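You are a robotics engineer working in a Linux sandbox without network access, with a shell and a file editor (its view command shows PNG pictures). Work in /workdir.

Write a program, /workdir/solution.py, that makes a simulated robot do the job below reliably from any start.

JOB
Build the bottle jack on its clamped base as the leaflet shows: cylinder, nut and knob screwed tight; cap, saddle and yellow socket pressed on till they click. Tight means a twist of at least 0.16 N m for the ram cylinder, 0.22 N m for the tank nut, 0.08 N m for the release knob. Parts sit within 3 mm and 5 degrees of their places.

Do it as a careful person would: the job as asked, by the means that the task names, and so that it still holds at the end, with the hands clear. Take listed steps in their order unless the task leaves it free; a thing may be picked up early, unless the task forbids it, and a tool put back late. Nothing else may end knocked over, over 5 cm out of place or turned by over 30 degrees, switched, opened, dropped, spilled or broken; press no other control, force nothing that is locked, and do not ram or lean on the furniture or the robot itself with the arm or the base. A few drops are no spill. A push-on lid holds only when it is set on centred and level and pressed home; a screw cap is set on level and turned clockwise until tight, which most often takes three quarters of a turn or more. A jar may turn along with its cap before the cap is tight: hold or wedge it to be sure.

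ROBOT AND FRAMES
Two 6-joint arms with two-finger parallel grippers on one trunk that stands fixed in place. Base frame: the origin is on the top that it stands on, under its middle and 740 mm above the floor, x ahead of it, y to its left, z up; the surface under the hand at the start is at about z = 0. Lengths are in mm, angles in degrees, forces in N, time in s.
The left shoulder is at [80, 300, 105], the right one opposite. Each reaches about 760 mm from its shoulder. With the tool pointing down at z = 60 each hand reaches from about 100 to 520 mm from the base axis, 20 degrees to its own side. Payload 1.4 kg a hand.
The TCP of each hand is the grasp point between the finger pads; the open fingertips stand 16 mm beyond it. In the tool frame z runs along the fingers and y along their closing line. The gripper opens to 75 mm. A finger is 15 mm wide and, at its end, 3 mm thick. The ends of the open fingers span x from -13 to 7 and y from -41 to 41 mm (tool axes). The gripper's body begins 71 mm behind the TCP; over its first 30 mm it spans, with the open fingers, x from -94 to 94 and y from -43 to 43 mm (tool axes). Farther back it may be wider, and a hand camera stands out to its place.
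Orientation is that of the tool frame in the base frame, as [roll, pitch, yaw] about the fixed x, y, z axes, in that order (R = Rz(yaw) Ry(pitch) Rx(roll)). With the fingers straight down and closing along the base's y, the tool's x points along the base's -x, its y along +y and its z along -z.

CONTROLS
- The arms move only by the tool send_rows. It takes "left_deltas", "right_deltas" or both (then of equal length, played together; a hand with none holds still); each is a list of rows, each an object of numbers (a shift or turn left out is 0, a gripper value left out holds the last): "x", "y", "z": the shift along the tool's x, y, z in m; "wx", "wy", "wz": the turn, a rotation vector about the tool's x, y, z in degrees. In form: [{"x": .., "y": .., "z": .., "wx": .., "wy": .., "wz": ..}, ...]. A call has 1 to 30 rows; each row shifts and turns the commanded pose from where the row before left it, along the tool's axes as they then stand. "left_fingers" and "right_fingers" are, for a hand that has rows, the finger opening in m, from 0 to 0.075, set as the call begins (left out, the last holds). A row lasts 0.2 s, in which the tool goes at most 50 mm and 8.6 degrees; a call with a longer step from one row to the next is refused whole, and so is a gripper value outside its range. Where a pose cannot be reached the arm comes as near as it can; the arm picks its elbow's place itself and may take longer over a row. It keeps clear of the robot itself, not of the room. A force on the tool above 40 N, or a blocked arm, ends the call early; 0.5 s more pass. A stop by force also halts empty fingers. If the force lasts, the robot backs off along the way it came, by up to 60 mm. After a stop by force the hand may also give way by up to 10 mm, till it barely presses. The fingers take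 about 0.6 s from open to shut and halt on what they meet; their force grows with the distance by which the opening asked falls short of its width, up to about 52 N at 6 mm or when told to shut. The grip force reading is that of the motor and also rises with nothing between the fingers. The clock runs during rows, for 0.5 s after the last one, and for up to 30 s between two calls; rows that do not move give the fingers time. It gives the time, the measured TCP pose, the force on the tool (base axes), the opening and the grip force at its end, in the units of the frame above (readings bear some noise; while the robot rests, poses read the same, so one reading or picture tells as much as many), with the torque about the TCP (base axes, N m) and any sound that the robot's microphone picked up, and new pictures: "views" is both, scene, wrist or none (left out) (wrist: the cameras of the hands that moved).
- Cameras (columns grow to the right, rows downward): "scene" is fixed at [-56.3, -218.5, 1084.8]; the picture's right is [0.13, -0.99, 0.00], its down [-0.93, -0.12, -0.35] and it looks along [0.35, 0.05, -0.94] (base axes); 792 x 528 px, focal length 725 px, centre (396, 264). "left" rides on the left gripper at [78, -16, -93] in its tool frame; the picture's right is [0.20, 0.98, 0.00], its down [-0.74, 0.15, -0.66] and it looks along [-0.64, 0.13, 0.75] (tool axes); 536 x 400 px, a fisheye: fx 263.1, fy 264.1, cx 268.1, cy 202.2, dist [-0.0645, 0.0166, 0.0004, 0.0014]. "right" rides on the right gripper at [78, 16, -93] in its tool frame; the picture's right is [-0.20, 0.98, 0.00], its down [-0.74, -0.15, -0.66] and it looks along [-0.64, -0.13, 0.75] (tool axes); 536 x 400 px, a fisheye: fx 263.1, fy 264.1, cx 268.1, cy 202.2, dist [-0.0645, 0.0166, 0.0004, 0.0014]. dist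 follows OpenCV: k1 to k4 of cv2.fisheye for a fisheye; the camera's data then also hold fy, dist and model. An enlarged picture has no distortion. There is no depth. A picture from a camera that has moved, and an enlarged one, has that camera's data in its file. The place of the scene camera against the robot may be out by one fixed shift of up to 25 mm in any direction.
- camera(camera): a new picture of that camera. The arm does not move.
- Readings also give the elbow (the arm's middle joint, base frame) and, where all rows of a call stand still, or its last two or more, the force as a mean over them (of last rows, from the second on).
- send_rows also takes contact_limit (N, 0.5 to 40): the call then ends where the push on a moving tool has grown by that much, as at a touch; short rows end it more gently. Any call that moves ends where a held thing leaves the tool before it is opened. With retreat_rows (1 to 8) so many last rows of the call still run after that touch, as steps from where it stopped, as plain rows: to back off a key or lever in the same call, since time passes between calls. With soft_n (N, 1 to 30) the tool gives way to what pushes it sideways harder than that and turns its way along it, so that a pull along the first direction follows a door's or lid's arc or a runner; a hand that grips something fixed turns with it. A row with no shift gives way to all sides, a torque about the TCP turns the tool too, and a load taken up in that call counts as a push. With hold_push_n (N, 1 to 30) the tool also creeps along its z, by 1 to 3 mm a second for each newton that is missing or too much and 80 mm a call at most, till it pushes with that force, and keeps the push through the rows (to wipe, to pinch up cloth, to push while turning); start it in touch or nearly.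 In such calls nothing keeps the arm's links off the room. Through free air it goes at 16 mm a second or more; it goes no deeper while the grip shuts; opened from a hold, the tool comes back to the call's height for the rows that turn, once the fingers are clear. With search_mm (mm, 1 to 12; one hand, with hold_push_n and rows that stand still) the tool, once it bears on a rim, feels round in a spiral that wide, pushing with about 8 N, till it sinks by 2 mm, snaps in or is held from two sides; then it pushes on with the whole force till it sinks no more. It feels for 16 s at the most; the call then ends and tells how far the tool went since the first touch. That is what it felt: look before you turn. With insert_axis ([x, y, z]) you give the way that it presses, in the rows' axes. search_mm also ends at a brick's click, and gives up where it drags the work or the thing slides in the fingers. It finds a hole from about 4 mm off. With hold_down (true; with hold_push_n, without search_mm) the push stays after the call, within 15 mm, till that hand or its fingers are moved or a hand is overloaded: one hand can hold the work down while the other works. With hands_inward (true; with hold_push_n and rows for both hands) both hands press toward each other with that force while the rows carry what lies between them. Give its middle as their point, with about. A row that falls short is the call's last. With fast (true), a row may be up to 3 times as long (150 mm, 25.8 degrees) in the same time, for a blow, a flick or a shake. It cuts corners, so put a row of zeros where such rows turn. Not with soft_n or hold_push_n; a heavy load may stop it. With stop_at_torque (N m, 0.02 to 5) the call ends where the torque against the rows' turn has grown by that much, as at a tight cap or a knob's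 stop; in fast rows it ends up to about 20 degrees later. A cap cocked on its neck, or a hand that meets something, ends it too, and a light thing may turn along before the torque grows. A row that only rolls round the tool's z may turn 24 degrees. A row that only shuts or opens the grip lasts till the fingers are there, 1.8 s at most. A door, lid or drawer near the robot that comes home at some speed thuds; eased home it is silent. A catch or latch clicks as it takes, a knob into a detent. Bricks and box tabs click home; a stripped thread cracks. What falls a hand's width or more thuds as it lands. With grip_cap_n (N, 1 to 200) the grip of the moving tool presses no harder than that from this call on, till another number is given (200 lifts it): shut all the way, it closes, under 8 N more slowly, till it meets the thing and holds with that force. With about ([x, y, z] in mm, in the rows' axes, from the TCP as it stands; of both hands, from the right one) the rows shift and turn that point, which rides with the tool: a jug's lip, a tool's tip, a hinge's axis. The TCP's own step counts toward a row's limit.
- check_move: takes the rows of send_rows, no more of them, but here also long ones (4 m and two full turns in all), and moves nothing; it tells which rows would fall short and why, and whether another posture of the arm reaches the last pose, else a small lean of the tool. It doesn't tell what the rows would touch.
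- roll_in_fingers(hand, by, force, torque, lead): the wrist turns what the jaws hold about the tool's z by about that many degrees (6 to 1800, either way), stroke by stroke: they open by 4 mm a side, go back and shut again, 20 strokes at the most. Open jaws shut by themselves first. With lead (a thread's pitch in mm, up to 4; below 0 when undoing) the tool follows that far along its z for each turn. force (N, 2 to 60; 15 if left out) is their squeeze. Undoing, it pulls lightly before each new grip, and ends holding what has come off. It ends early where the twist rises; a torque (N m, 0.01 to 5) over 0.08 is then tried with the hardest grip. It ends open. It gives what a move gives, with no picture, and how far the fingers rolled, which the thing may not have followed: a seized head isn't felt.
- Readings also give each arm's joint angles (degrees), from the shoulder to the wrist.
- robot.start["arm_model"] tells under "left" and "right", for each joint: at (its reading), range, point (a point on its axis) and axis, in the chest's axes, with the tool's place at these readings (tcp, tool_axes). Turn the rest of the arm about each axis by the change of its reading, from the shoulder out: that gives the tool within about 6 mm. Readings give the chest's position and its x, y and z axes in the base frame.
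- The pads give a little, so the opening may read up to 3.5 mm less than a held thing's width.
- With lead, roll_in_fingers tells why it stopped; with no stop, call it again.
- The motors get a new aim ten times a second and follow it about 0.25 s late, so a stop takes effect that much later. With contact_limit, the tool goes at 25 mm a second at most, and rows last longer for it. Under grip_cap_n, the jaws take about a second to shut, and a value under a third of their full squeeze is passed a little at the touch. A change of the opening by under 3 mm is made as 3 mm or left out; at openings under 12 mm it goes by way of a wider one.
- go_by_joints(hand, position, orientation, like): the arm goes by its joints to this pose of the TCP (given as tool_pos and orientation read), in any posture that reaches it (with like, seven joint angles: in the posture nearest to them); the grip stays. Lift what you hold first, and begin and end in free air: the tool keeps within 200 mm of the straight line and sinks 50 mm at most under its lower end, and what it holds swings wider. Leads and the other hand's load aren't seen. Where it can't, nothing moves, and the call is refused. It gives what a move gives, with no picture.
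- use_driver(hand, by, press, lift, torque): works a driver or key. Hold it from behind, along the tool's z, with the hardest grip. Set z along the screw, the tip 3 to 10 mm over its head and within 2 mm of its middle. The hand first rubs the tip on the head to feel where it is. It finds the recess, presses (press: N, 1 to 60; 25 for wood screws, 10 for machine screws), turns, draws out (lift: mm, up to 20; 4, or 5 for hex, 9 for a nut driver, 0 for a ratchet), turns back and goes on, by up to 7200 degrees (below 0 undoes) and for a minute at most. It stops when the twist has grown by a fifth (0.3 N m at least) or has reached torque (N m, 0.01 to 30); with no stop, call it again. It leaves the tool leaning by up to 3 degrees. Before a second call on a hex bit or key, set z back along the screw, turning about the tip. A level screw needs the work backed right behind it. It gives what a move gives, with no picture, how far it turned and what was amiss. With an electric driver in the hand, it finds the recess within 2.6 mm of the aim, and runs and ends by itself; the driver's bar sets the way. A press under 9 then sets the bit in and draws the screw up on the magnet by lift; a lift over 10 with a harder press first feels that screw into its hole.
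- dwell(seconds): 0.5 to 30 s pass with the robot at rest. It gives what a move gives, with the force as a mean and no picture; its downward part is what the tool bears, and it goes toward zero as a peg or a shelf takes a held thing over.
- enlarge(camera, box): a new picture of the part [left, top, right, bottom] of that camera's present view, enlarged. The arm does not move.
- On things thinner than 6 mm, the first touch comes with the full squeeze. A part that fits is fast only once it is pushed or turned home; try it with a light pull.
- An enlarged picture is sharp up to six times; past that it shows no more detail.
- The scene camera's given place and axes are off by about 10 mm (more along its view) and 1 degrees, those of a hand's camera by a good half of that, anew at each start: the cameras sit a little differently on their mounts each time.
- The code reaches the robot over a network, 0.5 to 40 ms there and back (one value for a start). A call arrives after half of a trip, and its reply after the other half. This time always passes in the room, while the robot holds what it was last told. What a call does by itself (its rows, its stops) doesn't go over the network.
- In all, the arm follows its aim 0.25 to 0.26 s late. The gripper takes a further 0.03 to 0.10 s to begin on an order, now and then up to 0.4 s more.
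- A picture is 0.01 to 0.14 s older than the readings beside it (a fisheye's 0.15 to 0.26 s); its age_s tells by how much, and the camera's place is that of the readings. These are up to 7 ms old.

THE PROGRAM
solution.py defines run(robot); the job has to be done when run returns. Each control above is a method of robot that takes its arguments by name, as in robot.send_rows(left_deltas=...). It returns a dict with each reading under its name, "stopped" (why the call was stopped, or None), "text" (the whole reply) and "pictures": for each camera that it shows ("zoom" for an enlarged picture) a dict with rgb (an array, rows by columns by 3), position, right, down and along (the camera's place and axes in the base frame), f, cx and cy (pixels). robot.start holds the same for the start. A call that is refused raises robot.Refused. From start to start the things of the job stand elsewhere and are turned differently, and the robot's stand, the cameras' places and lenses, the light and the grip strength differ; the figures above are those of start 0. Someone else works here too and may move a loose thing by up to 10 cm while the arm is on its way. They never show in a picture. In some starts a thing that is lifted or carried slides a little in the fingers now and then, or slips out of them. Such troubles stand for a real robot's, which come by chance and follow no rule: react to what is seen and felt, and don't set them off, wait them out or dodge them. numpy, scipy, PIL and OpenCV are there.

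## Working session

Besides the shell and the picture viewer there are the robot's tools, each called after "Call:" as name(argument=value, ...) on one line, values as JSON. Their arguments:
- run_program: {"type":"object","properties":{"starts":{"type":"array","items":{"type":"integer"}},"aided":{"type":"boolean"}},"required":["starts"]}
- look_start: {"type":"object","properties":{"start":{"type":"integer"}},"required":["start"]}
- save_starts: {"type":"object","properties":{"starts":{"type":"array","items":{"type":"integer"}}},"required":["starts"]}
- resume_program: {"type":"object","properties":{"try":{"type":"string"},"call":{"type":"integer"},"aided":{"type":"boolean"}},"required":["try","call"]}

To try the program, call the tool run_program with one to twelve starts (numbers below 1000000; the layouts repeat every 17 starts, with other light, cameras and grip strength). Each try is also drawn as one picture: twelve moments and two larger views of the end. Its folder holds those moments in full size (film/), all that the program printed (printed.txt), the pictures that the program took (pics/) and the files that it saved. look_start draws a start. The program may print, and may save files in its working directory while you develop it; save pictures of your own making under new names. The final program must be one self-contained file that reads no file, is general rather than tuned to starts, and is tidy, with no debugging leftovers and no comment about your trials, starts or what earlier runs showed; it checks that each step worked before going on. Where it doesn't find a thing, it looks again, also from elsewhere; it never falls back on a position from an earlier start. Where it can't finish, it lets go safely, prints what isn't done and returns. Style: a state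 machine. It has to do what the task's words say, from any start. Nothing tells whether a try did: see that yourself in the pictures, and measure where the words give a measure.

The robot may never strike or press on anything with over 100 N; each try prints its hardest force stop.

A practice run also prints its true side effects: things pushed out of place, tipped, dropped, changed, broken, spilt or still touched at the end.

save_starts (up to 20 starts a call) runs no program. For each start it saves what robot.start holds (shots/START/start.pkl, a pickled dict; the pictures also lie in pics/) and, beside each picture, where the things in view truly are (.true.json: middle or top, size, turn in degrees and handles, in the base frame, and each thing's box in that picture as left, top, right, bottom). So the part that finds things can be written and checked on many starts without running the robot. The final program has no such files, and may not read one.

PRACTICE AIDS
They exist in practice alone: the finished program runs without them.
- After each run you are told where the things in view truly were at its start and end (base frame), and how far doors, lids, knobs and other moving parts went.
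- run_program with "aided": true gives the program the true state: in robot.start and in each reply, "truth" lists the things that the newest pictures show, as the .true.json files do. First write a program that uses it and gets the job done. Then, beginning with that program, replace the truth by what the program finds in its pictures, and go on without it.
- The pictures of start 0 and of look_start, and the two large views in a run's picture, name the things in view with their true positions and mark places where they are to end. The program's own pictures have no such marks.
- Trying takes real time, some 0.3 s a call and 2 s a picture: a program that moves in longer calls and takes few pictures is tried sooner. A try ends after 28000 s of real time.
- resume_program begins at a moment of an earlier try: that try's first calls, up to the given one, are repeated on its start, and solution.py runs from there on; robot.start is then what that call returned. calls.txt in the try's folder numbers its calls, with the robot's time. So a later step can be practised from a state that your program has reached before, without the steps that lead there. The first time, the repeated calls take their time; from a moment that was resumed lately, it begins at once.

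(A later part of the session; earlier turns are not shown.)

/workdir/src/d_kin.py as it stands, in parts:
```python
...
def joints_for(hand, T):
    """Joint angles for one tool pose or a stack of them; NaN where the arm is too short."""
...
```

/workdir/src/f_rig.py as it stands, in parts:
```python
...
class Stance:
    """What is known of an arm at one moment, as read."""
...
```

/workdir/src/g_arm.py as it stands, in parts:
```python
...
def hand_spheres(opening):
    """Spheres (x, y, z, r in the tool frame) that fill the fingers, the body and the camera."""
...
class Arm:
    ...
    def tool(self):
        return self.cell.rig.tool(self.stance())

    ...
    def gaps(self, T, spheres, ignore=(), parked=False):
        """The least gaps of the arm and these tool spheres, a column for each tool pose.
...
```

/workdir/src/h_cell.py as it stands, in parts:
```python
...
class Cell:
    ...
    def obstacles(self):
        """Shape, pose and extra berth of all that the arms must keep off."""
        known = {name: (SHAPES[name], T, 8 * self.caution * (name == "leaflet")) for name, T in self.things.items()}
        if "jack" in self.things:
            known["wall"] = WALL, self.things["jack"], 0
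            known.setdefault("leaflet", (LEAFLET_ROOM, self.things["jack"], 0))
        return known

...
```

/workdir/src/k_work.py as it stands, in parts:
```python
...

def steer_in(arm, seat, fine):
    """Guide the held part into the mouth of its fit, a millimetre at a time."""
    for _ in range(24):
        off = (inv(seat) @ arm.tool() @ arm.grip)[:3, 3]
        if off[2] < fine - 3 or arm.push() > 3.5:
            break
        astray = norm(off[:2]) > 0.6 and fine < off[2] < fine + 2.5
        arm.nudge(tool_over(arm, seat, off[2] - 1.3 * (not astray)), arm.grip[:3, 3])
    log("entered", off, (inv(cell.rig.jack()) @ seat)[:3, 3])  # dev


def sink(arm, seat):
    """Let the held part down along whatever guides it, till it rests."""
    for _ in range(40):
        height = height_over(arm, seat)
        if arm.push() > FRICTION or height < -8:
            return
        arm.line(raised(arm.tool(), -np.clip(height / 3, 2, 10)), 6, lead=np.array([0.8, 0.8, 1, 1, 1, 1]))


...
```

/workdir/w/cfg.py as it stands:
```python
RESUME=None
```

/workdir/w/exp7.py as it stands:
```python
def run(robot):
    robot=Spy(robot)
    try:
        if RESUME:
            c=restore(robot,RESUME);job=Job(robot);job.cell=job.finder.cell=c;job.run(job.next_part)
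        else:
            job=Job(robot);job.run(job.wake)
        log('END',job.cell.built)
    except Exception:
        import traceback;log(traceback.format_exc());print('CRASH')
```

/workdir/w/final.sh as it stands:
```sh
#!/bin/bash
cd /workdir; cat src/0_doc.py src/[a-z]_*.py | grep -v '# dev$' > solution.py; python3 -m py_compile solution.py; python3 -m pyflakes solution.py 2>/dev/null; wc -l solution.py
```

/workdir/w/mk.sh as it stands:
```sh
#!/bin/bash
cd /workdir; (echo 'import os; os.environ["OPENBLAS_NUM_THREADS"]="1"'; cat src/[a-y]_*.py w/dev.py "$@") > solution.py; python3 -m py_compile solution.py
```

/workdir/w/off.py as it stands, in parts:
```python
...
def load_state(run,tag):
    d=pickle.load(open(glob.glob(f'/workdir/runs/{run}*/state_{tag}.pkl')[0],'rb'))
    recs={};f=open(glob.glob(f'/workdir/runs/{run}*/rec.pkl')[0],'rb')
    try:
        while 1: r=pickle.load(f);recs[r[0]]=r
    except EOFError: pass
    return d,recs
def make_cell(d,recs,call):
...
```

Call:
run_program(starts=[239,240,241,242,243,244,245,246,247,248,249,252])

```text
start 239: the program ran to its end; ended at 809 s after 554 calls; force stops 0; side effects: none; picture: runs/044_start239/film.png
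truly, at the start (base frame, mm): tank seal middle [230.0, 37.0, 14.0], turned -122.0 degrees; jack ram middle [705.0, 211.0, 77.0], turned -139.0 degrees; oil tank middle [490.0, 21.0, 50.0], turned 25.0 degrees; pump plunger middle [667.0, 255.0, 36.0], turned -139.0 degrees; overload valve cap middle [220.0, -17.0, 8.0], turned -124.0 degrees; release knob middle [342.0, 276.0, 17.0], turned -96.0 degrees; ram cylinder middle [477.0, 397.0, 56.0], turned 12.0 degrees; tank nut middle [456.0, 270.0, 12.0], turned -17.0 degrees; jack saddle middle [129.0, 61.0, 8.0], turned -152.0 degrees; handle socket middle [370.0, 372.0, 16.0], turned -13.0 degrees; leaflet middle [457.0, -236.0, 133.0], turned -136.0 degrees; valve stand middle [375.0, -21.0, 11.0], turned -135.0 degrees; seal rest middle [230.0, 37.0, 6.0], turned -122.0 degrees; tube rack middle [709.0, 206.0, 13.0], turned -139.0 degrees
truly, at the end (base frame, mm): tank seal middle [230.0, 37.0, 14.0], turned -122.0 degrees; jack ram middle [705.0, 211.0, 77.0], turned -139.0 degrees; oil tank middle [490.0, 21.0, 50.0], turned 25.0 degrees; pump plunger middle [667.0, 255.0, 36.0], turned -139.0 degrees; overload valve cap middle [220.0, -17.0, 8.0], turned -124.0 degrees; release knob middle [438.0, 178.0, 46.0], turned -98.0 degrees; ram cylinder middle [477.0, 397.0, 56.0], turned 12.0 degrees; tank nut middle [456.0, 270.0, 12.0], turned -17.0 degrees; jack saddle middle [129.0, 61.0, 8.0], turned -152.0 degrees; handle socket middle [370.0, 372.0, 16.0], turned -13.0 degrees
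carry: name 'cell' is not defined
carry: name 'cell' is not defined
put_aside: out of reach, approached as far as the arm can: row 7 (row 7: the arm would meet the other arm; short by 4.0 mm and 1.0 degrees)
carry: name 'cell' is not defined
carry: name 'cell' is not defined
carry: name 'cell' is not defined
carry: name 'cell' is not defined
carry: name 'cell' is not defined
carry: name 'cell' is not defined
carry: name 'cell' is not defined
carry: name 'cell' is not defined
carry: name 'cell' is not defined
Not done: knob, cap, seal, cylinder, ram, tank, nut, saddle, plunger, socket

start 240: the program ran to its end; ended at 820 s after 593 calls; force stops 0; side effects: none; picture: runs/044_start240/film.png
truly, at the start (base frame, mm): tank seal middle [327.0, -514.0, 14.0], turned -126.0 degrees; jack ram middle [404.0, -8.0, 77.0], turned -83.0 degrees; oil tank middle [140.0, -20.0, 50.0], turned -29.0 degrees; pump plunger middle [347.0, -15.0, 36.0], turned -83.0 degrees; overload valve cap middle [273.0, -151.0, 8.0], turned -21.0 degrees; release knob middle [233.0, -250.0, 17.0], turned 106.0 degrees; ram cylinder middle [409.0, 101.0, 56.0], turned 14.0 degrees; tank nut middle [331.0, 147.0, 12.0], turned 109.0 degrees; jack saddle middle [120.0, -479.0, 8.0], turned 13.0 degrees; handle socket middle [304.0, -382.0, 16.0], turned 128.0 degrees; valve stand middle [430.0, -400.0, 11.0], turned -90.0 degrees; leaflet middle [591.0, -453.0, 133.0], turned -93.0 degrees; seal rest middle [327.0, -514.0, 6.0], turned -126.0 degrees; tube rack middle [411.0, -7.0, 13.0], turned -83.0 degrees
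truly, at the end (base frame, mm): tank seal middle [327.0, -514.0, 14.0], turned -126.0 degrees; jack ram middle [404.0, -8.0, 77.0], turned -83.0 degrees; oil tank middle [140.0, -20.0, 50.0], turned -29.0 degrees; pump plunger middle [347.0, -15.0, 36.0], turned -83.0 degrees; overload valve cap middle [273.0, -151.0, 8.0], turned -21.0 degrees; release knob middle [334.0, -214.0, 46.0], turned 137.0 degrees; ram cylinder middle [409.0, 101.0, 56.0], turned 14.0 degrees; tank nut middle [331.0, 147.0, 12.0], turned 109.0 degrees; jack saddle middle [120.0, -479.0, 8.0], turned 13.0 degrees; handle socket middle [304.0, -382.0, 16.0], turned 128.0 degrees; seal rest middle [327.0, -514.0, 6.0], turned -126.0 degrees; valve stand middle [430.0, -400.0, 11.0], turned -90.0 degrees
carry: name 'cell' is not defined
carry: name 'cell' is not defined
carry: name 'cell' is not defined
carry: name 'cell' is not defined
carry: name 'cell' is not defined
carry: name 'cell' is not defined
carry: name 'cell' is not defined
carry: name 'cell' is not defined
carry: name 'cell' is not defined
carry: name 'cell' is not defined
carry: name 'cell' is not defined
carry: name 'cell' is not defined
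Not done: knob, cap, seal, cylinder, ram, tank, nut, saddle, plunger, socket

start 241: the program ran to its end; ended at 891 s after 626 calls; force stops 0; side effects: none; picture: runs/044_start241/film.png
truly, at the start (base frame, mm): tank seal middle [209.0, -428.0, 14.0], turned -124.0 degrees; jack ram middle [387.0, 88.0, 77.0], turned -91.0 degrees; oil tank middle [301.0, 1.0, 50.0], turned 170.0 degrees; pump plunger middle [329.0, 89.0, 36.0], turned -91.0 degrees; overload valve cap middle [257.0, -355.0, 8.0], turned 101.0 degrees; release knob middle [354.0, -286.0, 17.0], turned 87.0 degrees; ram cylinder middle [277.0, -180.0, 56.0], turned -13.0 degrees; tank nut middle [625.0, 129.0, 12.0], turned 20.0 degrees; jack saddle middle [492.0, -68.0, 8.0], turned -70.0 degrees; handle socket middle [220.0, -274.0, 16.0], turned -16.0 degrees; valve stand middle [430.0, -300.0, 11.0], turned -90.0 degrees; tube rack middle [394.0, 87.0, 13.0], turned -91.0 degrees; leaflet middle [614.0, -405.0, 133.0], turned -85.0 degrees; seal rest middle [209.0, -428.0, 6.0], turned -124.0 degrees
truly, at the end (base frame, mm): tank seal middle [209.0, -428.0, 14.0], turned -124.0 degrees; jack ram middle [389.0, 90.0, 77.0], turned -92.0 degrees; oil tank middle [278.0, 46.0, 50.0], turned 134.0 degrees; pump plunger middle [331.0, 92.0, 36.0], turned -92.0 degrees; overload valve cap middle [257.0, -355.0, 8.0], turned 101.0 degrees; release knob middle [334.0, -114.0, 46.0], turned 119.0 degrees; tank nut middle [625.0, 129.0, 12.0], turned 20.0 degrees; jack saddle middle [492.0, -68.0, 8.0], turned -70.0 degrees; handle socket middle [220.0, -274.0, 16.0], turned -16.0 degrees; seal rest middle [209.0, -428.0, 6.0], turned -124.0 degrees
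carry: name 'cell' is not defined
carry: name 'cell' is not defined
carry: name 'cell' is not defined
carry: name 'cell' is not defined
carry: name 'cell' is not defined
carry: name 'cell' is not defined
carry: name 'cell' is not defined
carry: name 'cell' is not defined
carry: name 'cell' is not defined
carry: name 'cell' is not defined
carry: name 'cell' is not defined
carry: name 'cell' is not defined
Not done: knob, cap, seal, cylinder, ram, tank, nut, saddle, plunger, socket

start 242: the program ran to its end; ended at 809 s after 587 calls; force stops 0; side effects: none; picture: runs/044_start242/film.png
truly, at the start (base frame, mm): tank seal middle [169.0, -168.0, 14.0], turned -93.0 degrees; jack ram middle [399.0, 313.0, 77.0], turned -91.0 degrees; oil tank middle [161.0, 176.0, 50.0], turned -74.0 degrees; pump plunger middle [341.0, 314.0, 36.0], turned -91.0 degrees; overload valve cap middle [476.0, 182.0, 8.0], turned 10.0 degrees; release knob middle [519.0, -110.0, 17.0], turned 119.0 degrees; ram cylinder middle [169.0, 437.0, 56.0], turned 34.0 degrees; tank nut middle [244.0, 327.0, 12.0], turned 95.0 degrees; jack saddle middle [264.0, -317.0, 8.0], turned 95.0 degrees; handle socket middle [305.0, -93.0, 16.0], turned 53.0 degrees; tube rack middle [406.0, 313.0, 13.0], turned -91.0 degrees; valve stand middle [430.0, -100.0, 11.0], turned -90.0 degrees; leaflet middle [659.0, -187.0, 133.0], turned -88.0 degrees; seal rest middle [169.0, -168.0, 6.0], turned -93.0 degrees
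truly, at the end (base frame, mm): tank seal middle [169.0, -168.0, 14.0], turned -93.0 degrees; jack ram middle [399.0, 313.0, 77.0], turned -91.0 degrees; oil tank middle [161.0, 176.0, 50.0], turned -74.0 degrees; pump plunger middle [341.0, 314.0, 36.0], turned -91.0 degrees; overload valve cap middle [476.0, 182.0, 8.0], turned 10.0 degrees; release knob middle [296.0, 107.0, 9.0], turned 106.0 degrees; ram cylinder middle [169.0, 437.0, 56.0], turned 34.0 degrees; tank nut middle [244.0, 327.0, 12.0], turned 95.0 degrees; jack saddle middle [264.0, -317.0, 8.0], turned 95.0 degrees; tube rack middle [406.0, 313.0, 13.0], turned -91.0 degrees; seal rest middle [169.0, -168.0, 6.0], turned -93.0 degrees
carry: name 'cell' is not defined
carry: name 'cell' is not defined
carry: name 'cell' is not defined
carry: name 'cell' is not defined
carry: name 'cell' is not defined
carry: name 'cell' is not defined
carry: name 'cell' is not defined
carry: name 'cell' is not defined
carry: name 'cell' is not defined
carry: name 'cell' is not defined
carry: name 'cell' is not defined
carry: name 'cell' is not defined
Not done: knob, cap, seal, cylinder, ram, tank, nut, saddle, plunger, socket

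start 243: the program ran to its end; ended at 788 s after 567 calls; force stops 0; side effects: none; picture: runs/044_start243/film.png
truly, at the start (base frame, mm): tank seal middle [364.0, -352.0, 14.0], turned -59.0 degrees; jack ram middle [353.0, 250.0, 77.0], turned -119.0 degrees; oil tank middle [297.0, 393.0, 50.0], turned -1.0 degrees; pump plunger middle [303.0, 278.0, 36.0], turned -119.0 degrees; overload valve cap middle [443.0, -42.0, 8.0], turned -165.0 degrees; release knob middle [520.0, -167.0, 17.0], turned -141.0 degrees; ram cylinder middle [332.0, -125.0, 56.0], turned 90.0 degrees; tank nut middle [248.0, 67.0, 12.0], turned 152.0 degrees; jack saddle middle [266.0, -14.0, 8.0], turned 71.0 degrees; handle socket middle [157.0, -188.0, 16.0], turned 109.0 degrees; tube rack middle [359.0, 246.0, 13.0], turned -119.0 degrees; seal rest middle [364.0, -352.0, 6.0], turned -59.0 degrees; valve stand middle [430.0, -200.0, 11.0], turned -90.0 degrees; leaflet middle [661.0, -202.0, 133.0], turned -92.0 degrees
truly, at the end (base frame, mm): tank seal middle [364.0, -352.0, 14.0], turned -59.0 degrees; jack ram middle [353.0, 250.0, 77.0], turned -119.0 degrees; oil tank middle [297.0, 393.0, 50.0], turned -1.0 degrees; pump plunger middle [303.0, 278.0, 36.0], turned -119.0 degrees; overload valve cap middle [443.0, -42.0, 8.0], turned -165.0 degrees; release knob middle [334.0, -14.0, 46.0], turned 142.0 degrees; ram cylinder middle [332.0, -125.0, 56.0], turned 90.0 degrees; tank nut middle [248.0, 67.0, 12.0], turned 152.0 degrees; jack saddle middle [266.0, -14.0, 8.0], turned 71.0 degrees; seal rest middle [364.0, -352.0, 6.0], turned -59.0 degrees; tube rack middle [359.0, 246.0, 13.0], turned -119.0 degrees
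carry: name 'cell' is not defined
carry: name 'cell' is not defined
carry: name 'cell' is not defined
carry: name 'cell' is not defined
carry: name 'cell' is not defined
carry: name 'cell' is not defined
carry: name 'cell' is not defined
carry: name 'cell' is not defined
carry: name 'cell' is not defined
carry: name 'cell' is not defined
carry: name 'cell' is not defined
carry: name 'cell' is not defined
Not done: knob, cap, seal, cylinder, ram, tank, nut, saddle, plunger, socket

start 244: the program ran to its end; ended at 674 s after 494 calls; force stops 0; side effects: none; picture: runs/044_start244/film.png
truly, at the start (base frame, mm): tank seal middle [278.0, -222.0, 14.0], turned -68.0 degrees; jack ram middle [283.0, 209.0, 77.0], turned -90.0 degrees; oil tank middle [481.0, 207.0, 50.0], turned 62.0 degrees; pump plunger middle [225.0, 209.0, 36.0], turned -90.0 degrees; overload valve cap middle [326.0, -237.0, 11.0], turned 71.0 degrees; release knob middle [272.0, -57.0, 17.0], turned 75.0 degrees; ram cylinder middle [310.0, 372.0, 56.0], turned 106.0 degrees; tank nut middle [535.0, 337.0, 12.0], turned 135.0 degrees; jack saddle middle [512.0, 99.0, 8.0], turned 45.0 degrees; handle socket middle [174.0, 4.0, 16.0], turned -172.0 degrees; tube rack middle [290.0, 209.0, 13.0], turned -90.0 degrees; seal rest middle [278.0, -222.0, 6.0], turned -68.0 degrees; valve stand middle [430.0, -150.0, 11.0], turned -90.0 degrees; leaflet middle [599.0, -186.0, 133.0], turned -95.0 degrees
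truly, at the end (base frame, mm): tank seal middle [274.0, -224.0, 14.0], turned -68.0 degrees; jack ram middle [283.0, 209.0, 77.0], turned -90.0 degrees; oil tank middle [481.0, 207.0, 50.0], turned 62.0 degrees; pump plunger middle [225.0, 209.0, 36.0], turned -90.0 degrees; overload valve cap middle [332.0, -237.0, 10.0], turned 73.0 degrees; release knob middle [334.0, 36.0, 46.0], turned 46.0 degrees; ram cylinder middle [310.0, 372.0, 56.0], turned 106.0 degrees; tank nut middle [535.0, 337.0, 12.0], turned 135.0 degrees; jack saddle middle [512.0, 99.0, 8.0], turned 45.0 degrees; seal rest middle [283.0, -221.0, 6.0], turned -68.0 degrees; tube rack middle [290.0, 209.0, 13.0], turned -90.0 degrees
carry: name 'cell' is not defined
carry: name 'cell' is not defined
put_aside: out of reach, approached as far as the arm can: row 2 (row 2: the arm would meet the robot's body; short by 3.0 mm and 0.0 degrees)
carry: name 'cell' is not defined
carry: name 'cell' is not defined
carry: name 'cell' is not defined
carry: name 'cell' is not defined
carry: name 'cell' is not defined
carry: name 'cell' is not defined
carry: name 'cell' is not defined
carry: name 'cell' is not defined
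carry: name 'cell' is not defined
Not done: knob, cap, seal, cylinder, ram, tank, nut, saddle, plunger, socket

start 245: the program ran to its end; ended at 843 s after 587 calls; force stops 0; side effects: none; picture: runs/044_start245/film.png
truly, at the start (base frame, mm): tank seal middle [248.0, -266.0, 14.0], turned -71.0 degrees; jack ram middle [398.0, 215.0, 77.0], turned -106.0 degrees; oil tank middle [264.0, 346.0, 50.0], turned -97.0 degrees; pump plunger middle [342.0, 231.0, 36.0], turned -106.0 degrees; overload valve cap middle [138.0, -107.0, 8.0], turned 178.0 degrees; release knob middle [140.0, -55.0, 17.0], turned 75.0 degrees; ram cylinder middle [445.0, 31.0, 56.0], turned -154.0 degrees; tank nut middle [210.0, 183.0, 12.0], turned -89.0 degrees; jack saddle middle [305.0, -145.0, 8.0], turned -178.0 degrees; handle socket middle [20.0, -138.0, 16.0], turned -17.0 degrees; tube rack middle [405.0, 213.0, 13.0], turned -106.0 degrees; leaflet middle [534.0, -219.0, 133.0], turned -91.0 degrees; valve stand middle [380.0, -150.0, 11.0], turned -90.0 degrees; seal rest middle [248.0, -266.0, 6.0], turned -71.0 degrees
truly, at the end (base frame, mm): tank seal middle [248.0, -266.0, 14.0], turned -71.0 degrees; jack ram middle [398.0, 215.0, 77.0], turned -106.0 degrees; oil tank middle [264.0, 346.0, 50.0], turned -97.0 degrees; pump plunger middle [342.0, 231.0, 36.0], turned -106.0 degrees; overload valve cap middle [138.0, -107.0, 8.0], turned 178.0 degrees; release knob middle [284.0, 36.0, 46.0], turned -140.0 degrees; ram cylinder middle [445.0, 31.0, 56.0], turned -154.0 degrees; tank nut middle [210.0, 183.0, 12.0], turned -89.0 degrees; handle socket middle [20.0, -138.0, 16.0], turned -17.0 degrees; seal rest middle [248.0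, -266.0, 6.0], turned -71.0 degrees
carry: name 'cell' is not defined
carry: name 'cell' is not defined
carry: name 'cell' is not defined
carry: name 'cell' is not defined
carry: name 'cell' is not defined
carry: name 'cell' is not defined
carry: name 'cell' is not defined
carry: name 'cell' is not defined
carry: name 'cell' is not defined
carry: name 'cell' is not defined
carry: name 'cell' is not defined
carry: name 'cell' is not defined
Not done: knob, cap, seal, cylinder, ram, tank, nut, saddle, plunger, socket

start 246: the program ran to its end; ended at 859 s after 629 calls; force stops 0; side effects: none; picture: runs/044_start246/film.png
truly, at the start (base frame, mm): tank seal middle [243.0, -230.0, 14.0], turned -126.0 degrees; jack ram middle [406.0, 132.0, 77.0], turned -94.0 degrees; oil tank middle [333.0, 353.0, 50.0], turned -5.0 degrees; pump plunger middle [348.0, 135.0, 36.0], turned -94.0 degrees; overload valve cap middle [421.0, -114.0, 8.0], turned -178.0 degrees; release knob middle [245.0, 41.0, 9.0], turned -109.0 degrees; ram cylinder middle [440.0, 304.0, 56.0], turned 49.0 degrees; tank nut middle [153.0, 125.0, 12.0], turned 98.0 degrees; jack saddle middle [166.0, -38.0, 8.0], turned -58.0 degrees; handle socket middle [145.0, -100.0, 16.0], turned 67.0 degrees; valve stand middle [380.0, -200.0, 11.0], turned -90.0 degrees; leaflet middle [575.0, -297.0, 133.0], turned -94.0 degrees; tube rack middle [413.0, 131.0, 13.0], turned -94.0 degrees; seal rest middle [243.0, -230.0, 6.0], turned -126.0 degrees
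truly, at the end (base frame, mm): tank seal middle [243.0, -230.0, 14.0], turned -126.0 degrees; jack ram middle [406.0, 132.0, 77.0], turned -94.0 degrees; oil tank middle [333.0, 353.0, 50.0], turned -5.0 degrees; pump plunger middle [348.0, 135.0, 36.0], turned -94.0 degrees; overload valve cap middle [421.0, -114.0, 8.0], turned -178.0 degrees; release knob middle [284.0, -14.0, 46.0], turned -82.0 degrees; ram cylinder middle [440.0, 304.0, 56.0], turned 49.0 degrees; tank nut middle [153.0, 125.0, 12.0], turned 98.0 degrees; jack saddle middle [166.0, -38.0, 8.0], turned -58.0 degrees; handle socket middle [145.0, -100.0, 16.0], turned 67.0 degrees; seal rest middle [243.0, -230.0, 6.0], turned -126.0 degrees
carry: name 'cell' is not defined
carry: name 'cell' is not defined
carry: name 'cell' is not defined
carry: name 'cell' is not defined
carry: name 'cell' is not defined
carry: name 'cell' is not defined
carry: name 'cell' is not defined
carry: name 'cell' is not defined
carry: name 'cell' is not defined
carry: name 'cell' is not defined
carry: name 'cell' is not defined
carry: name 'cell' is not defined
Not done: knob, cap, seal, cylinder, ram, tank, nut, saddle, plunger, socket

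start 247: the program ran to its end; ended at 841 s after 589 calls; force stops 0; side effects: none; picture: runs/044_start247/film.png
truly, at the start (base frame, mm): tank seal middle [161.0, -93.0, 14.0], turned -105.0 degrees; jack ram middle [372.0, 432.0, 77.0], turned -105.0 degrees; oil tank middle [368.0, 593.0, 50.0], turned 179.0 degrees; pump plunger middle [316.0, 447.0, 36.0], turned -105.0 degrees; overload valve cap middle [324.0, -54.0, 8.0], turned 33.0 degrees; release knob middle [164.0, 88.0, 17.0], turned 28.0 degrees; ram cylinder middle [535.0, 213.0, 56.0], turned -154.0 degrees; tank nut middle [526.0, 304.0, 12.0], turned 122.0 degrees; jack saddle middle [337.0, 44.0, 8.0], turned 3.0 degrees; handle socket middle [325.0, -228.0, 16.0], turned -116.0 degrees; leaflet middle [592.0, -185.0, 133.0], turned -94.0 degrees; tube rack middle [379.0, 430.0, 13.0], turned -105.0 degrees; valve stand middle [430.0, 0.0, 11.0], turned -90.0 degrees; seal rest middle [161.0, -93.0, 6.0], turned -105.0 degrees
truly, at the end (base frame, mm): jack ram middle [372.0, 432.0, 77.0], turned -105.0 degrees; oil tank middle [368.0, 593.0, 50.0], turned 179.0 degrees; pump plunger middle [316.0, 447.0, 36.0], turned -105.0 degrees; overload valve cap middle [324.0, -54.0, 8.0], turned 33.0 degrees; release knob middle [334.0, 186.0, 46.0], turned -143.0 degrees; ram cylinder middle [535.0, 213.0, 56.0], turned -154.0 degrees; tank nut middle [526.0, 304.0, 12.0], turned 122.0 degrees; jack saddle middle [337.0, 44.0, 8.0], turned 3.0 degrees; handle socket middle [325.0, -228.0, 16.0], turned -116.0 degrees; tube rack middle [379.0, 430.0, 13.0], turned -105.0 degrees
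carry: name 'cell' is not defined
carry: name 'cell' is not defined
carry: name 'cell' is not defined
carry: name 'cell' is not defined
carry: name 'cell' is not defined
carry: name 'cell' is not defined
carry: name 'cell' is not defined
carry: name 'cell' is not defined
carry: name 'cell' is not defined
carry: name 'cell' is not defined
carry: name 'cell' is not defined
carry: name 'cell' is not defined
Not done: knob, cap, seal, cylinder, ram, tank, nut, saddle, plunger, socket

start 248: the program ran to its end; ended at 746 s after 566 calls; force stops 0; side effects: none; picture: runs/044_start248/film.png
truly, at the start (base frame, mm): tank seal middle [238.0, -100.0, 14.0], turned -102.0 degrees; jack ram middle [359.0, 374.0, 77.0], turned -79.0 degrees; oil tank middle [508.0, 558.0, 50.0], turned -13.0 degrees; pump plunger middle [302.0, 363.0, 36.0], turned -79.0 degrees; overload valve cap middle [495.0, -42.0, 8.0], turned -68.0 degrees; release knob middle [271.0, 171.0, 17.0], turned -144.0 degrees; ram cylinder middle [207.0, 524.0, 56.0], turned 140.0 degrees; tank nut middle [173.0, 301.0, 12.0], turned -80.0 degrees; jack saddle middle [150.0, -11.0, 8.0], turned -149.0 degrees; handle socket middle [90.0, 128.0, 16.0], turned 96.0 degrees; tube rack middle [366.0, 375.0, 13.0], turned -79.0 degrees; seal rest middle [238.0, -100.0, 6.0], turned -102.0 degrees; valve stand middle [430.0, 0.0, 11.0], turned -90.0 degrees; leaflet middle [640.0, -80.0, 133.0], turned -85.0 degrees
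truly, at the end (base frame, mm): tank seal middle [238.0, -100.0, 14.0], turned -102.0 degrees; jack ram middle [359.0, 374.0, 77.0], turned -79.0 degrees; oil tank middle [508.0, 558.0, 50.0], turned -13.0 degrees; pump plunger middle [302.0, 363.0, 36.0], turned -79.0 degrees; overload valve cap middle [495.0, -42.0, 8.0], turned -68.0 degrees; release knob middle [334.0, 186.0, 46.0], turned 145.0 degrees; ram cylinder middle [207.0, 524.0, 56.0], turned 140.0 degrees; tank nut middle [173.0, 301.0, 12.0], turned -80.0 degrees; handle socket middle [90.0, 128.0, 16.0], turned 96.0 degrees; tube rack middle [366.0, 375.0, 13.0], turned -79.0 degrees
carry: name 'cell' is not defined
carry: name 'cell' is not defined
carry: name 'cell' is not defined
carry: name 'cell' is not defined
carry: name 'cell' is not defined
carry: name 'cell' is not defined
carry: name 'cell' is not defined
carry: name 'cell' is not defined
carry: name 'cell' is not defined
carry: name 'cell' is not defined
carry: name 'cell' is not defined
carry: name 'cell' is not defined
Not done: knob, cap, seal, cylinder, ram, tank, nut, saddle, plunger, socket

start 249: the program ran to its end; ended at 829 s after 612 calls; force stops 0; side effects: none; picture: runs/044_start249/film.png
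truly, at the start (base frame, mm): tank seal middle [305.0, -400.0, 14.0], turned -97.0 degrees; jack ram middle [397.0, 150.0, 77.0], turned -96.0 degrees; oil tank middle [164.0, 151.0, 50.0], turned -14.0 degrees; pump plunger middle [339.0, 156.0, 36.0], turned -96.0 degrees; overload valve cap middle [272.0, -52.0, 8.0], turned 97.0 degrees; release knob middle [338.0, -286.0, 17.0], turned 34.0 degrees; ram cylinder middle [210.0, -63.0, 56.0], turned -19.0 degrees; tank nut middle [212.0, 64.0, 12.0], turned -157.0 degrees; jack saddle middle [331.0, -218.0, 8.0], turned 114.0 degrees; handle socket middle [485.0, 13.0, 16.0], turned -52.0 degrees; valve stand middle [430.0, -250.0, 11.0], turned -90.0 degrees; tube rack middle [404.0, 149.0, 13.0], turned -96.0 degrees; seal rest middle [305.0, -400.0, 6.0], turned -97.0 degrees; leaflet middle [608.0, -281.0, 133.0], turned -97.0 degrees
truly, at the end (base frame, mm): tank seal middle [305.0, -400.0, 14.0], turned -97.0 degrees; jack ram middle [397.0, 150.0, 77.0], turned -96.0 degrees; pump plunger middle [339.0, 156.0, 36.0], turned -96.0 degrees; overload valve cap middle [272.0, -52.0, 8.0], turned 97.0 degrees; release knob middle [334.0, -64.0, 46.0], turned -21.0 degrees; ram cylinder middle [210.0, -63.0, 56.0], turned -19.0 degrees; tank nut middle [212.0, 64.0, 12.0], turned -157.0 degrees; jack saddle middle [331.0, -218.0, 8.0], turned 114.0 degrees; handle socket middle [485.0, 13.0, 16.0], turned -52.0 degrees; seal rest middle [305.0, -400.0, 6.0], turned -97.0 degrees
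carry: name 'cell' is not defined
carry: name 'cell' is not defined
carry: name 'cell' is not defined
carry: name 'cell' is not defined
carry: name 'cell' is not defined
carry: name 'cell' is not defined
carry: name 'cell' is not defined
carry: name 'cell' is not defined
carry: name 'cell' is not defined
carry: name 'cell' is not defined
carry: name 'cell' is not defined
carry: name 'cell' is not defined
Not done: knob, cap, seal, cylinder, ram, tank, nut, saddle, plunger, socket

start 252: the program ran to its end; ended at 720 s after 538 calls; force stops 0; side effects: none; picture: runs/044_start252/film.png
truly, at the start (base frame, mm): tank seal middle [325.0, -295.0, 14.0], turned -103.0 degrees; jack ram middle [350.0, 281.0, 77.0], turned -111.0 degrees; oil tank middle [378.0, 454.0, 50.0], turned -98.0 degrees; pump plunger middle [296.0, 302.0, 36.0], turned -111.0 degrees; overload valve cap middle [130.0, -206.0, 8.0], turned 63.0 degrees; release knob middle [228.0, -187.0, 17.0], turned 80.0 degrees; ram cylinder middle [430.0, 51.0, 56.0], turned 111.0 degrees; tank nut middle [194.0, 117.0, 12.0], turned 155.0 degrees; jack saddle middle [401.0, -239.0, 8.0], turned 0.0 degrees; handle socket middle [433.0, -39.0, 16.0], turned 176.0 degrees; tube rack middle [357.0, 278.0, 13.0], turned -111.0 degrees; seal rest middle [325.0, -295.0, 6.0], turned -103.0 degrees; valve stand middle [380.0, -150.0, 11.0], turned -90.0 degrees; leaflet middle [614.0, -211.0, 133.0], turned -89.0 degrees
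truly, at the end (base frame, mm): tank seal middle [325.0, -295.0, 14.0], turned -103.0 degrees; jack ram middle [350.0, 281.0, 77.0], turned -111.0 degrees; oil tank middle [378.0, 454.0, 50.0], turned -98.0 degrees; pump plunger middle [296.0, 302.0, 36.0], turned -111.0 degrees; overload valve cap middle [130.0, -206.0, 8.0], turned 63.0 degrees; release knob middle [284.0, 36.0, 46.0], turned 58.0 degrees; ram cylinder middle [430.0, 51.0, 56.0], turned 111.0 degrees; tank nut middle [194.0, 117.0, 12.0], turned 155.0 degrees; jack saddle middle [401.0, -239.0, 8.0], turned 0.0 degrees; handle socket middle [433.0, -39.0, 16.0], turned 176.0 degrees; seal rest middle [325.0, -295.0, 6.0], turned -103.0 degrees; tube rack middle [357.0, 278.0, 13.0], turned -111.0 degrees
carry: name 'cell' is not defined
carry: name 'cell' is not defined
carry: name 'cell' is not defined
carry: name 'cell' is not defined
carry: name 'cell' is not defined
carry: name 'cell' is not defined
carry: name 'cell' is not defined
carry: name 'cell' is not defined
carry: name 'cell' is not defined
carry: name 'cell' is not defined
carry: name 'cell' is not defined
carry: name 'cell' is not defined
Not done: knob, cap, seal, cylinder, ram, tank, nut, saddle, plunger, socket
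```

```bash
cd /workdir; grep -n "def steer_in" -A9 src/k_work.py | grep dev; python3 - <<'E'
import re
p='/workdir/src/k_work.py';s=open(p).read();a=s.index('def steer_in');b=s.index('def sink')
s=s[:a]+re.sub(r'\(cell,','(arm.cell,',s[a:b])+s[b:];open(p,'w').write(s)
E
echo 'python3 w/lint.py | grep UNDEF; true' >> w/mk.sh; sed -i 's/python3 -m pyflakes solution.py 2>\/dev\/null/python3 w\/lint.py/' w/final.sh; w/mk.sh w/cfg.py w/exp7.py; grep -E "STATE|SETBACK|gone|LOCATED|PLAN" runs/044_start241/log.txt | grep -v -E "STATE (recover|carry|plan|review|take)|not defined" | cut -c1-130 | head -40
```

```text
166-    log("entered", off, (inv(cell.rig.jack()) @ seat)[:3, 3])  # dev
UNDEF cell steer_in
[0|0|1] STATE wake None
[4|5|1] STATE find_jack None
[9|17|3] STATE calibrate None
[51|89|10] STATE survey None
[71|164|23] STATE next_part None
[71|164|23] STATE locate knob
[76|188|28] PLAN knob -1.22 [('right', 10, np.float64(37.0), [336.0, -105.0, 22.0], 0, np.int64(120))] False
[129|260|31] STATE put_aside knob
[145|282|32] STATE locate knob
[152|301|36] PLAN knob -1000.0 [] False
[152|305|37] PLAN knob -11.96 [('left', 80, np.float64(29.0), [165.0, -78.0, 3.0], 68, 0), ('right', 40, np.float64(30.0), [336.0,
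[152|311|39] PLAN knob -1000.0 [] True
[155|320|41] PLAN knob -11.18 [('right', 70, np.float64(31.0), [194.0, 33.0, 3.0], 68, 0), ('right', 35, np.float64(37.0), [336.0,
[188|359|43] STATE locate knob
[195|372|46] PLAN knob -6.75 [('right', 40, np.float64(30.0), [336.0, -105.0, 22.0], 0, np.int64(60))] False
[273|451|50] STATE put_aside knob
[291|470|51] STATE locate knob
[297|482|54] PLAN knob -1000.0 [] False
[297|483|55] PLAN knob -1000.0 [] False
[297|484|55] PLAN knob -1000.0 [] False
[297|484|56] PLAN knob -1000.0 [] False
[297|486|57] PLAN knob -5.74 [('right', 35, np.float64(37.0), [336.0, -105.0, 22.0], 0, np.int64(60))] True
[362|562|61] STATE put_aside knob
[381|585|61] STATE locate knob
[388|601|65] PLAN knob -1000.0 [] False
[388|601|66] PLAN knob -1000.0 [] False
[388|602|66] PLAN knob -1000.0 [] False
[388|602|67] PLAN knob -1000.0 [] False
[388|605|68] PLAN knob -6.56 [('right', 35, np.float64(37.0), [336.0, -105.0, 22.0], 0, np.int64(60))] True
[447|667|72] STATE put_aside knob
[466|687|72] STATE locate knob
[473|701|76] PLAN knob -1000.0 [] False
[473|702|77] PLAN knob -1000.0 [] False
[473|702|77] PLAN knob -1000.0 [] False
[473|703|78] PLAN knob -1000.0 [] False
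[473|706|79] PLAN knob -7.65 [('right', 30, np.float64(38.0), [336.0, -105.0, 22.0], 0, np.int64(60))] True
[473|706|79] PLAN knob -7.65 [('right', 30, np.float64(38.0), [336.0, -105.0, 22.0], 0, np.int64(60))] True
[535|773|83] STATE put_aside knob
[554|791|83] STATE locate knob
[561|803|87] PLAN knob -1000.0 [] False
```

View /workdir/runs/044_start241/film.png

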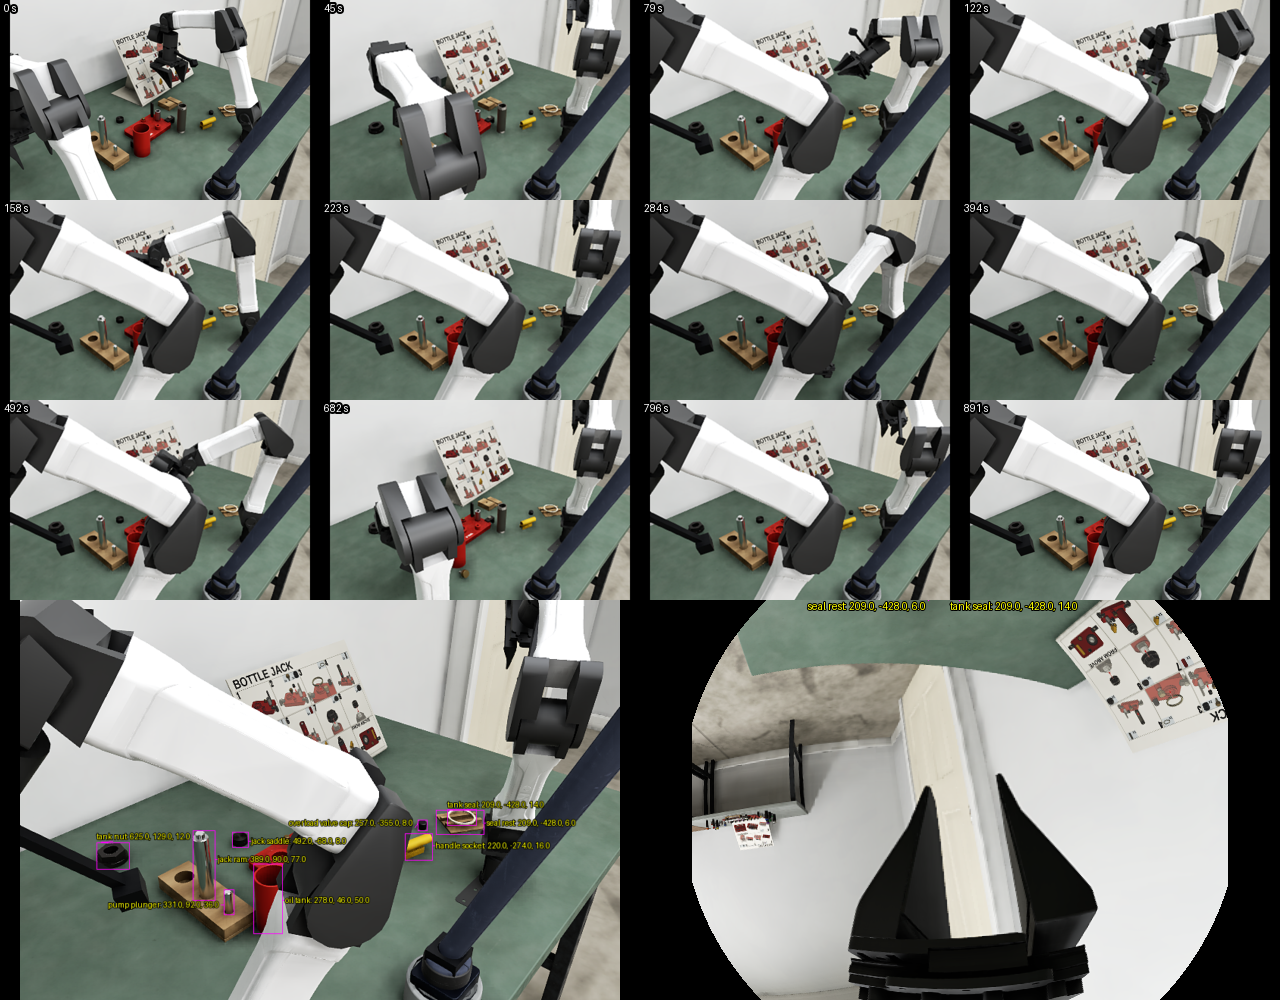

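```bash
cd /workdir; sed -i 's/log("entered", off, (inv(cell.rig/log("entered", off, (inv(arm.cell.rig/' src/k_work.py; w/mk.sh w/cfg.py w/exp7.py; sed -n '100p;115p;129p;145p;152p' runs/044_start241/calls.txt; cd w; cat > t241.py <<'E'
from off import *
d,recs=load_state('044_start241','knob');c=make_cell(d,recs,71)
print(c.things['tank'][:3,3],c.rig.x[:3])
for k,r in recs.items():
    if 76<=k<=156:
        a=c.arms[r[1]];T=c.rig.tool(Stance(r[1],joints_for(r[1],r[3])));g=a.gaps(T[None],hand_spheres(30))[2+list(c.obstacles()).index('tank'),0]
        if k>126 or k%8==0: print(k,r[1][0],T[:3,3].round(),'tankgap %.0f'%g)
E
python3 t241.py | tr '\n' ';' | cut -c1-2200; echo; ./lg 044_start241 129 136 | cut -c1-170 | head -14
```

```text
100 162.8 s send_rows
115 176.5 s send_rows
129 189.5 s enlarge
145 211.7 s send_rows
152 227.6 s enlarge
[299.22  10.12   0.  ] [374.37 -54.19 -88.37];80 r [ 359. -277.   49.] tankgap 209;104 r [ 336. -106.   66.] tankgap 32;120 r [ 335. -106.   72.] tankgap 32;127 r [ 336. -106.   80.] tankgap 31;130 r [194.  30.  82.] tankgap -31;133 r [194.  33.  71.] tankgap -32;134 r [194.  32.  69.] tankgap -31;135 r [194.  32.  63.] tankgap -31;136 r [195.  33.  59.] tankgap -32;137 r [195.  33.  59.] tankgap -32;138 r [196.  33.  57.] tankgap -33;139 r [196.  33.  56.] tankgap -32;140 r [196.  33.  55.] tankgap -32;141 r [196.  33.  55.] tankgap -32;142 r [196.  33.  54.] tankgap -32;143 r [195.  33.  55.] tankgap -32;144 r [195.  31.  56.] tankgap -31;145 r [217.  19.  70.] tankgap -17;147 r [213.  10.  78.] tankgap -14;148 r [203.   4. 126.] tankgap 30;150 r [ 181. -472.  332.] tankgap 194;151 l [182. 101.  67.] tankgap 59;153 l [166. 469. 319.] tankgap 192;154 r [ 181. -472.  332.] tankgap 194;156 r [ 181. -472.  332.] tankgap 194;

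129 held knob 0.66 0.67 0.74 [-0.05 0.02 -0.13 0.59 -0.44 -0.] 0.91
129 purchase 9.5 3.5
129 STATE put_aside knob
130 > r 21 194.5 [-104.1 -206.6 66.5] tilt [27.3 45.6] F [-2.6 -2.8 1.] L [1.8 3.3 -2.3] Tz -0.05 w 22.4 30.1
131 held knob 0.63 0.66 0.74 [0.04 -0. -0.11 -0.05 -0.1 -0.02] 0.9
132 held knob 0.64 0.66 0.74 [-0.06 -0. -0.18 -0.04 -0.06 0.02] 0.9
133 > r 5 196.4 [-107.5 -206.2 55.9] tilt [28.1 45.2] F [0.1 -2. 1.1] L [2.3 2.5 -2.] Tz -0.12 w 22.4 30.3
134 > r 4 197.8 [-107.2 -206.3 53.2] tilt [28. 45.3] F [-2.2 -2.7 2.2] L [3.2 3. -5.4] Tz -0.08 w 22.4 29.8
135 > r 4 199.1 [-106.9 -206.4 47.7] tilt [27.8 45.5] F [-3.4 -3.3 3.3] L [4.1 3.6 -6.3] Tz -0.18 w 22.4 30.0
136 > r 3 200.3 [-107.4 -205.8 44.2] tilt [27.8 45.5] F [-5. -4.6 2.8] L [5. 3.6 -5.2] Tz -0.2 w 22.4 29.9
```

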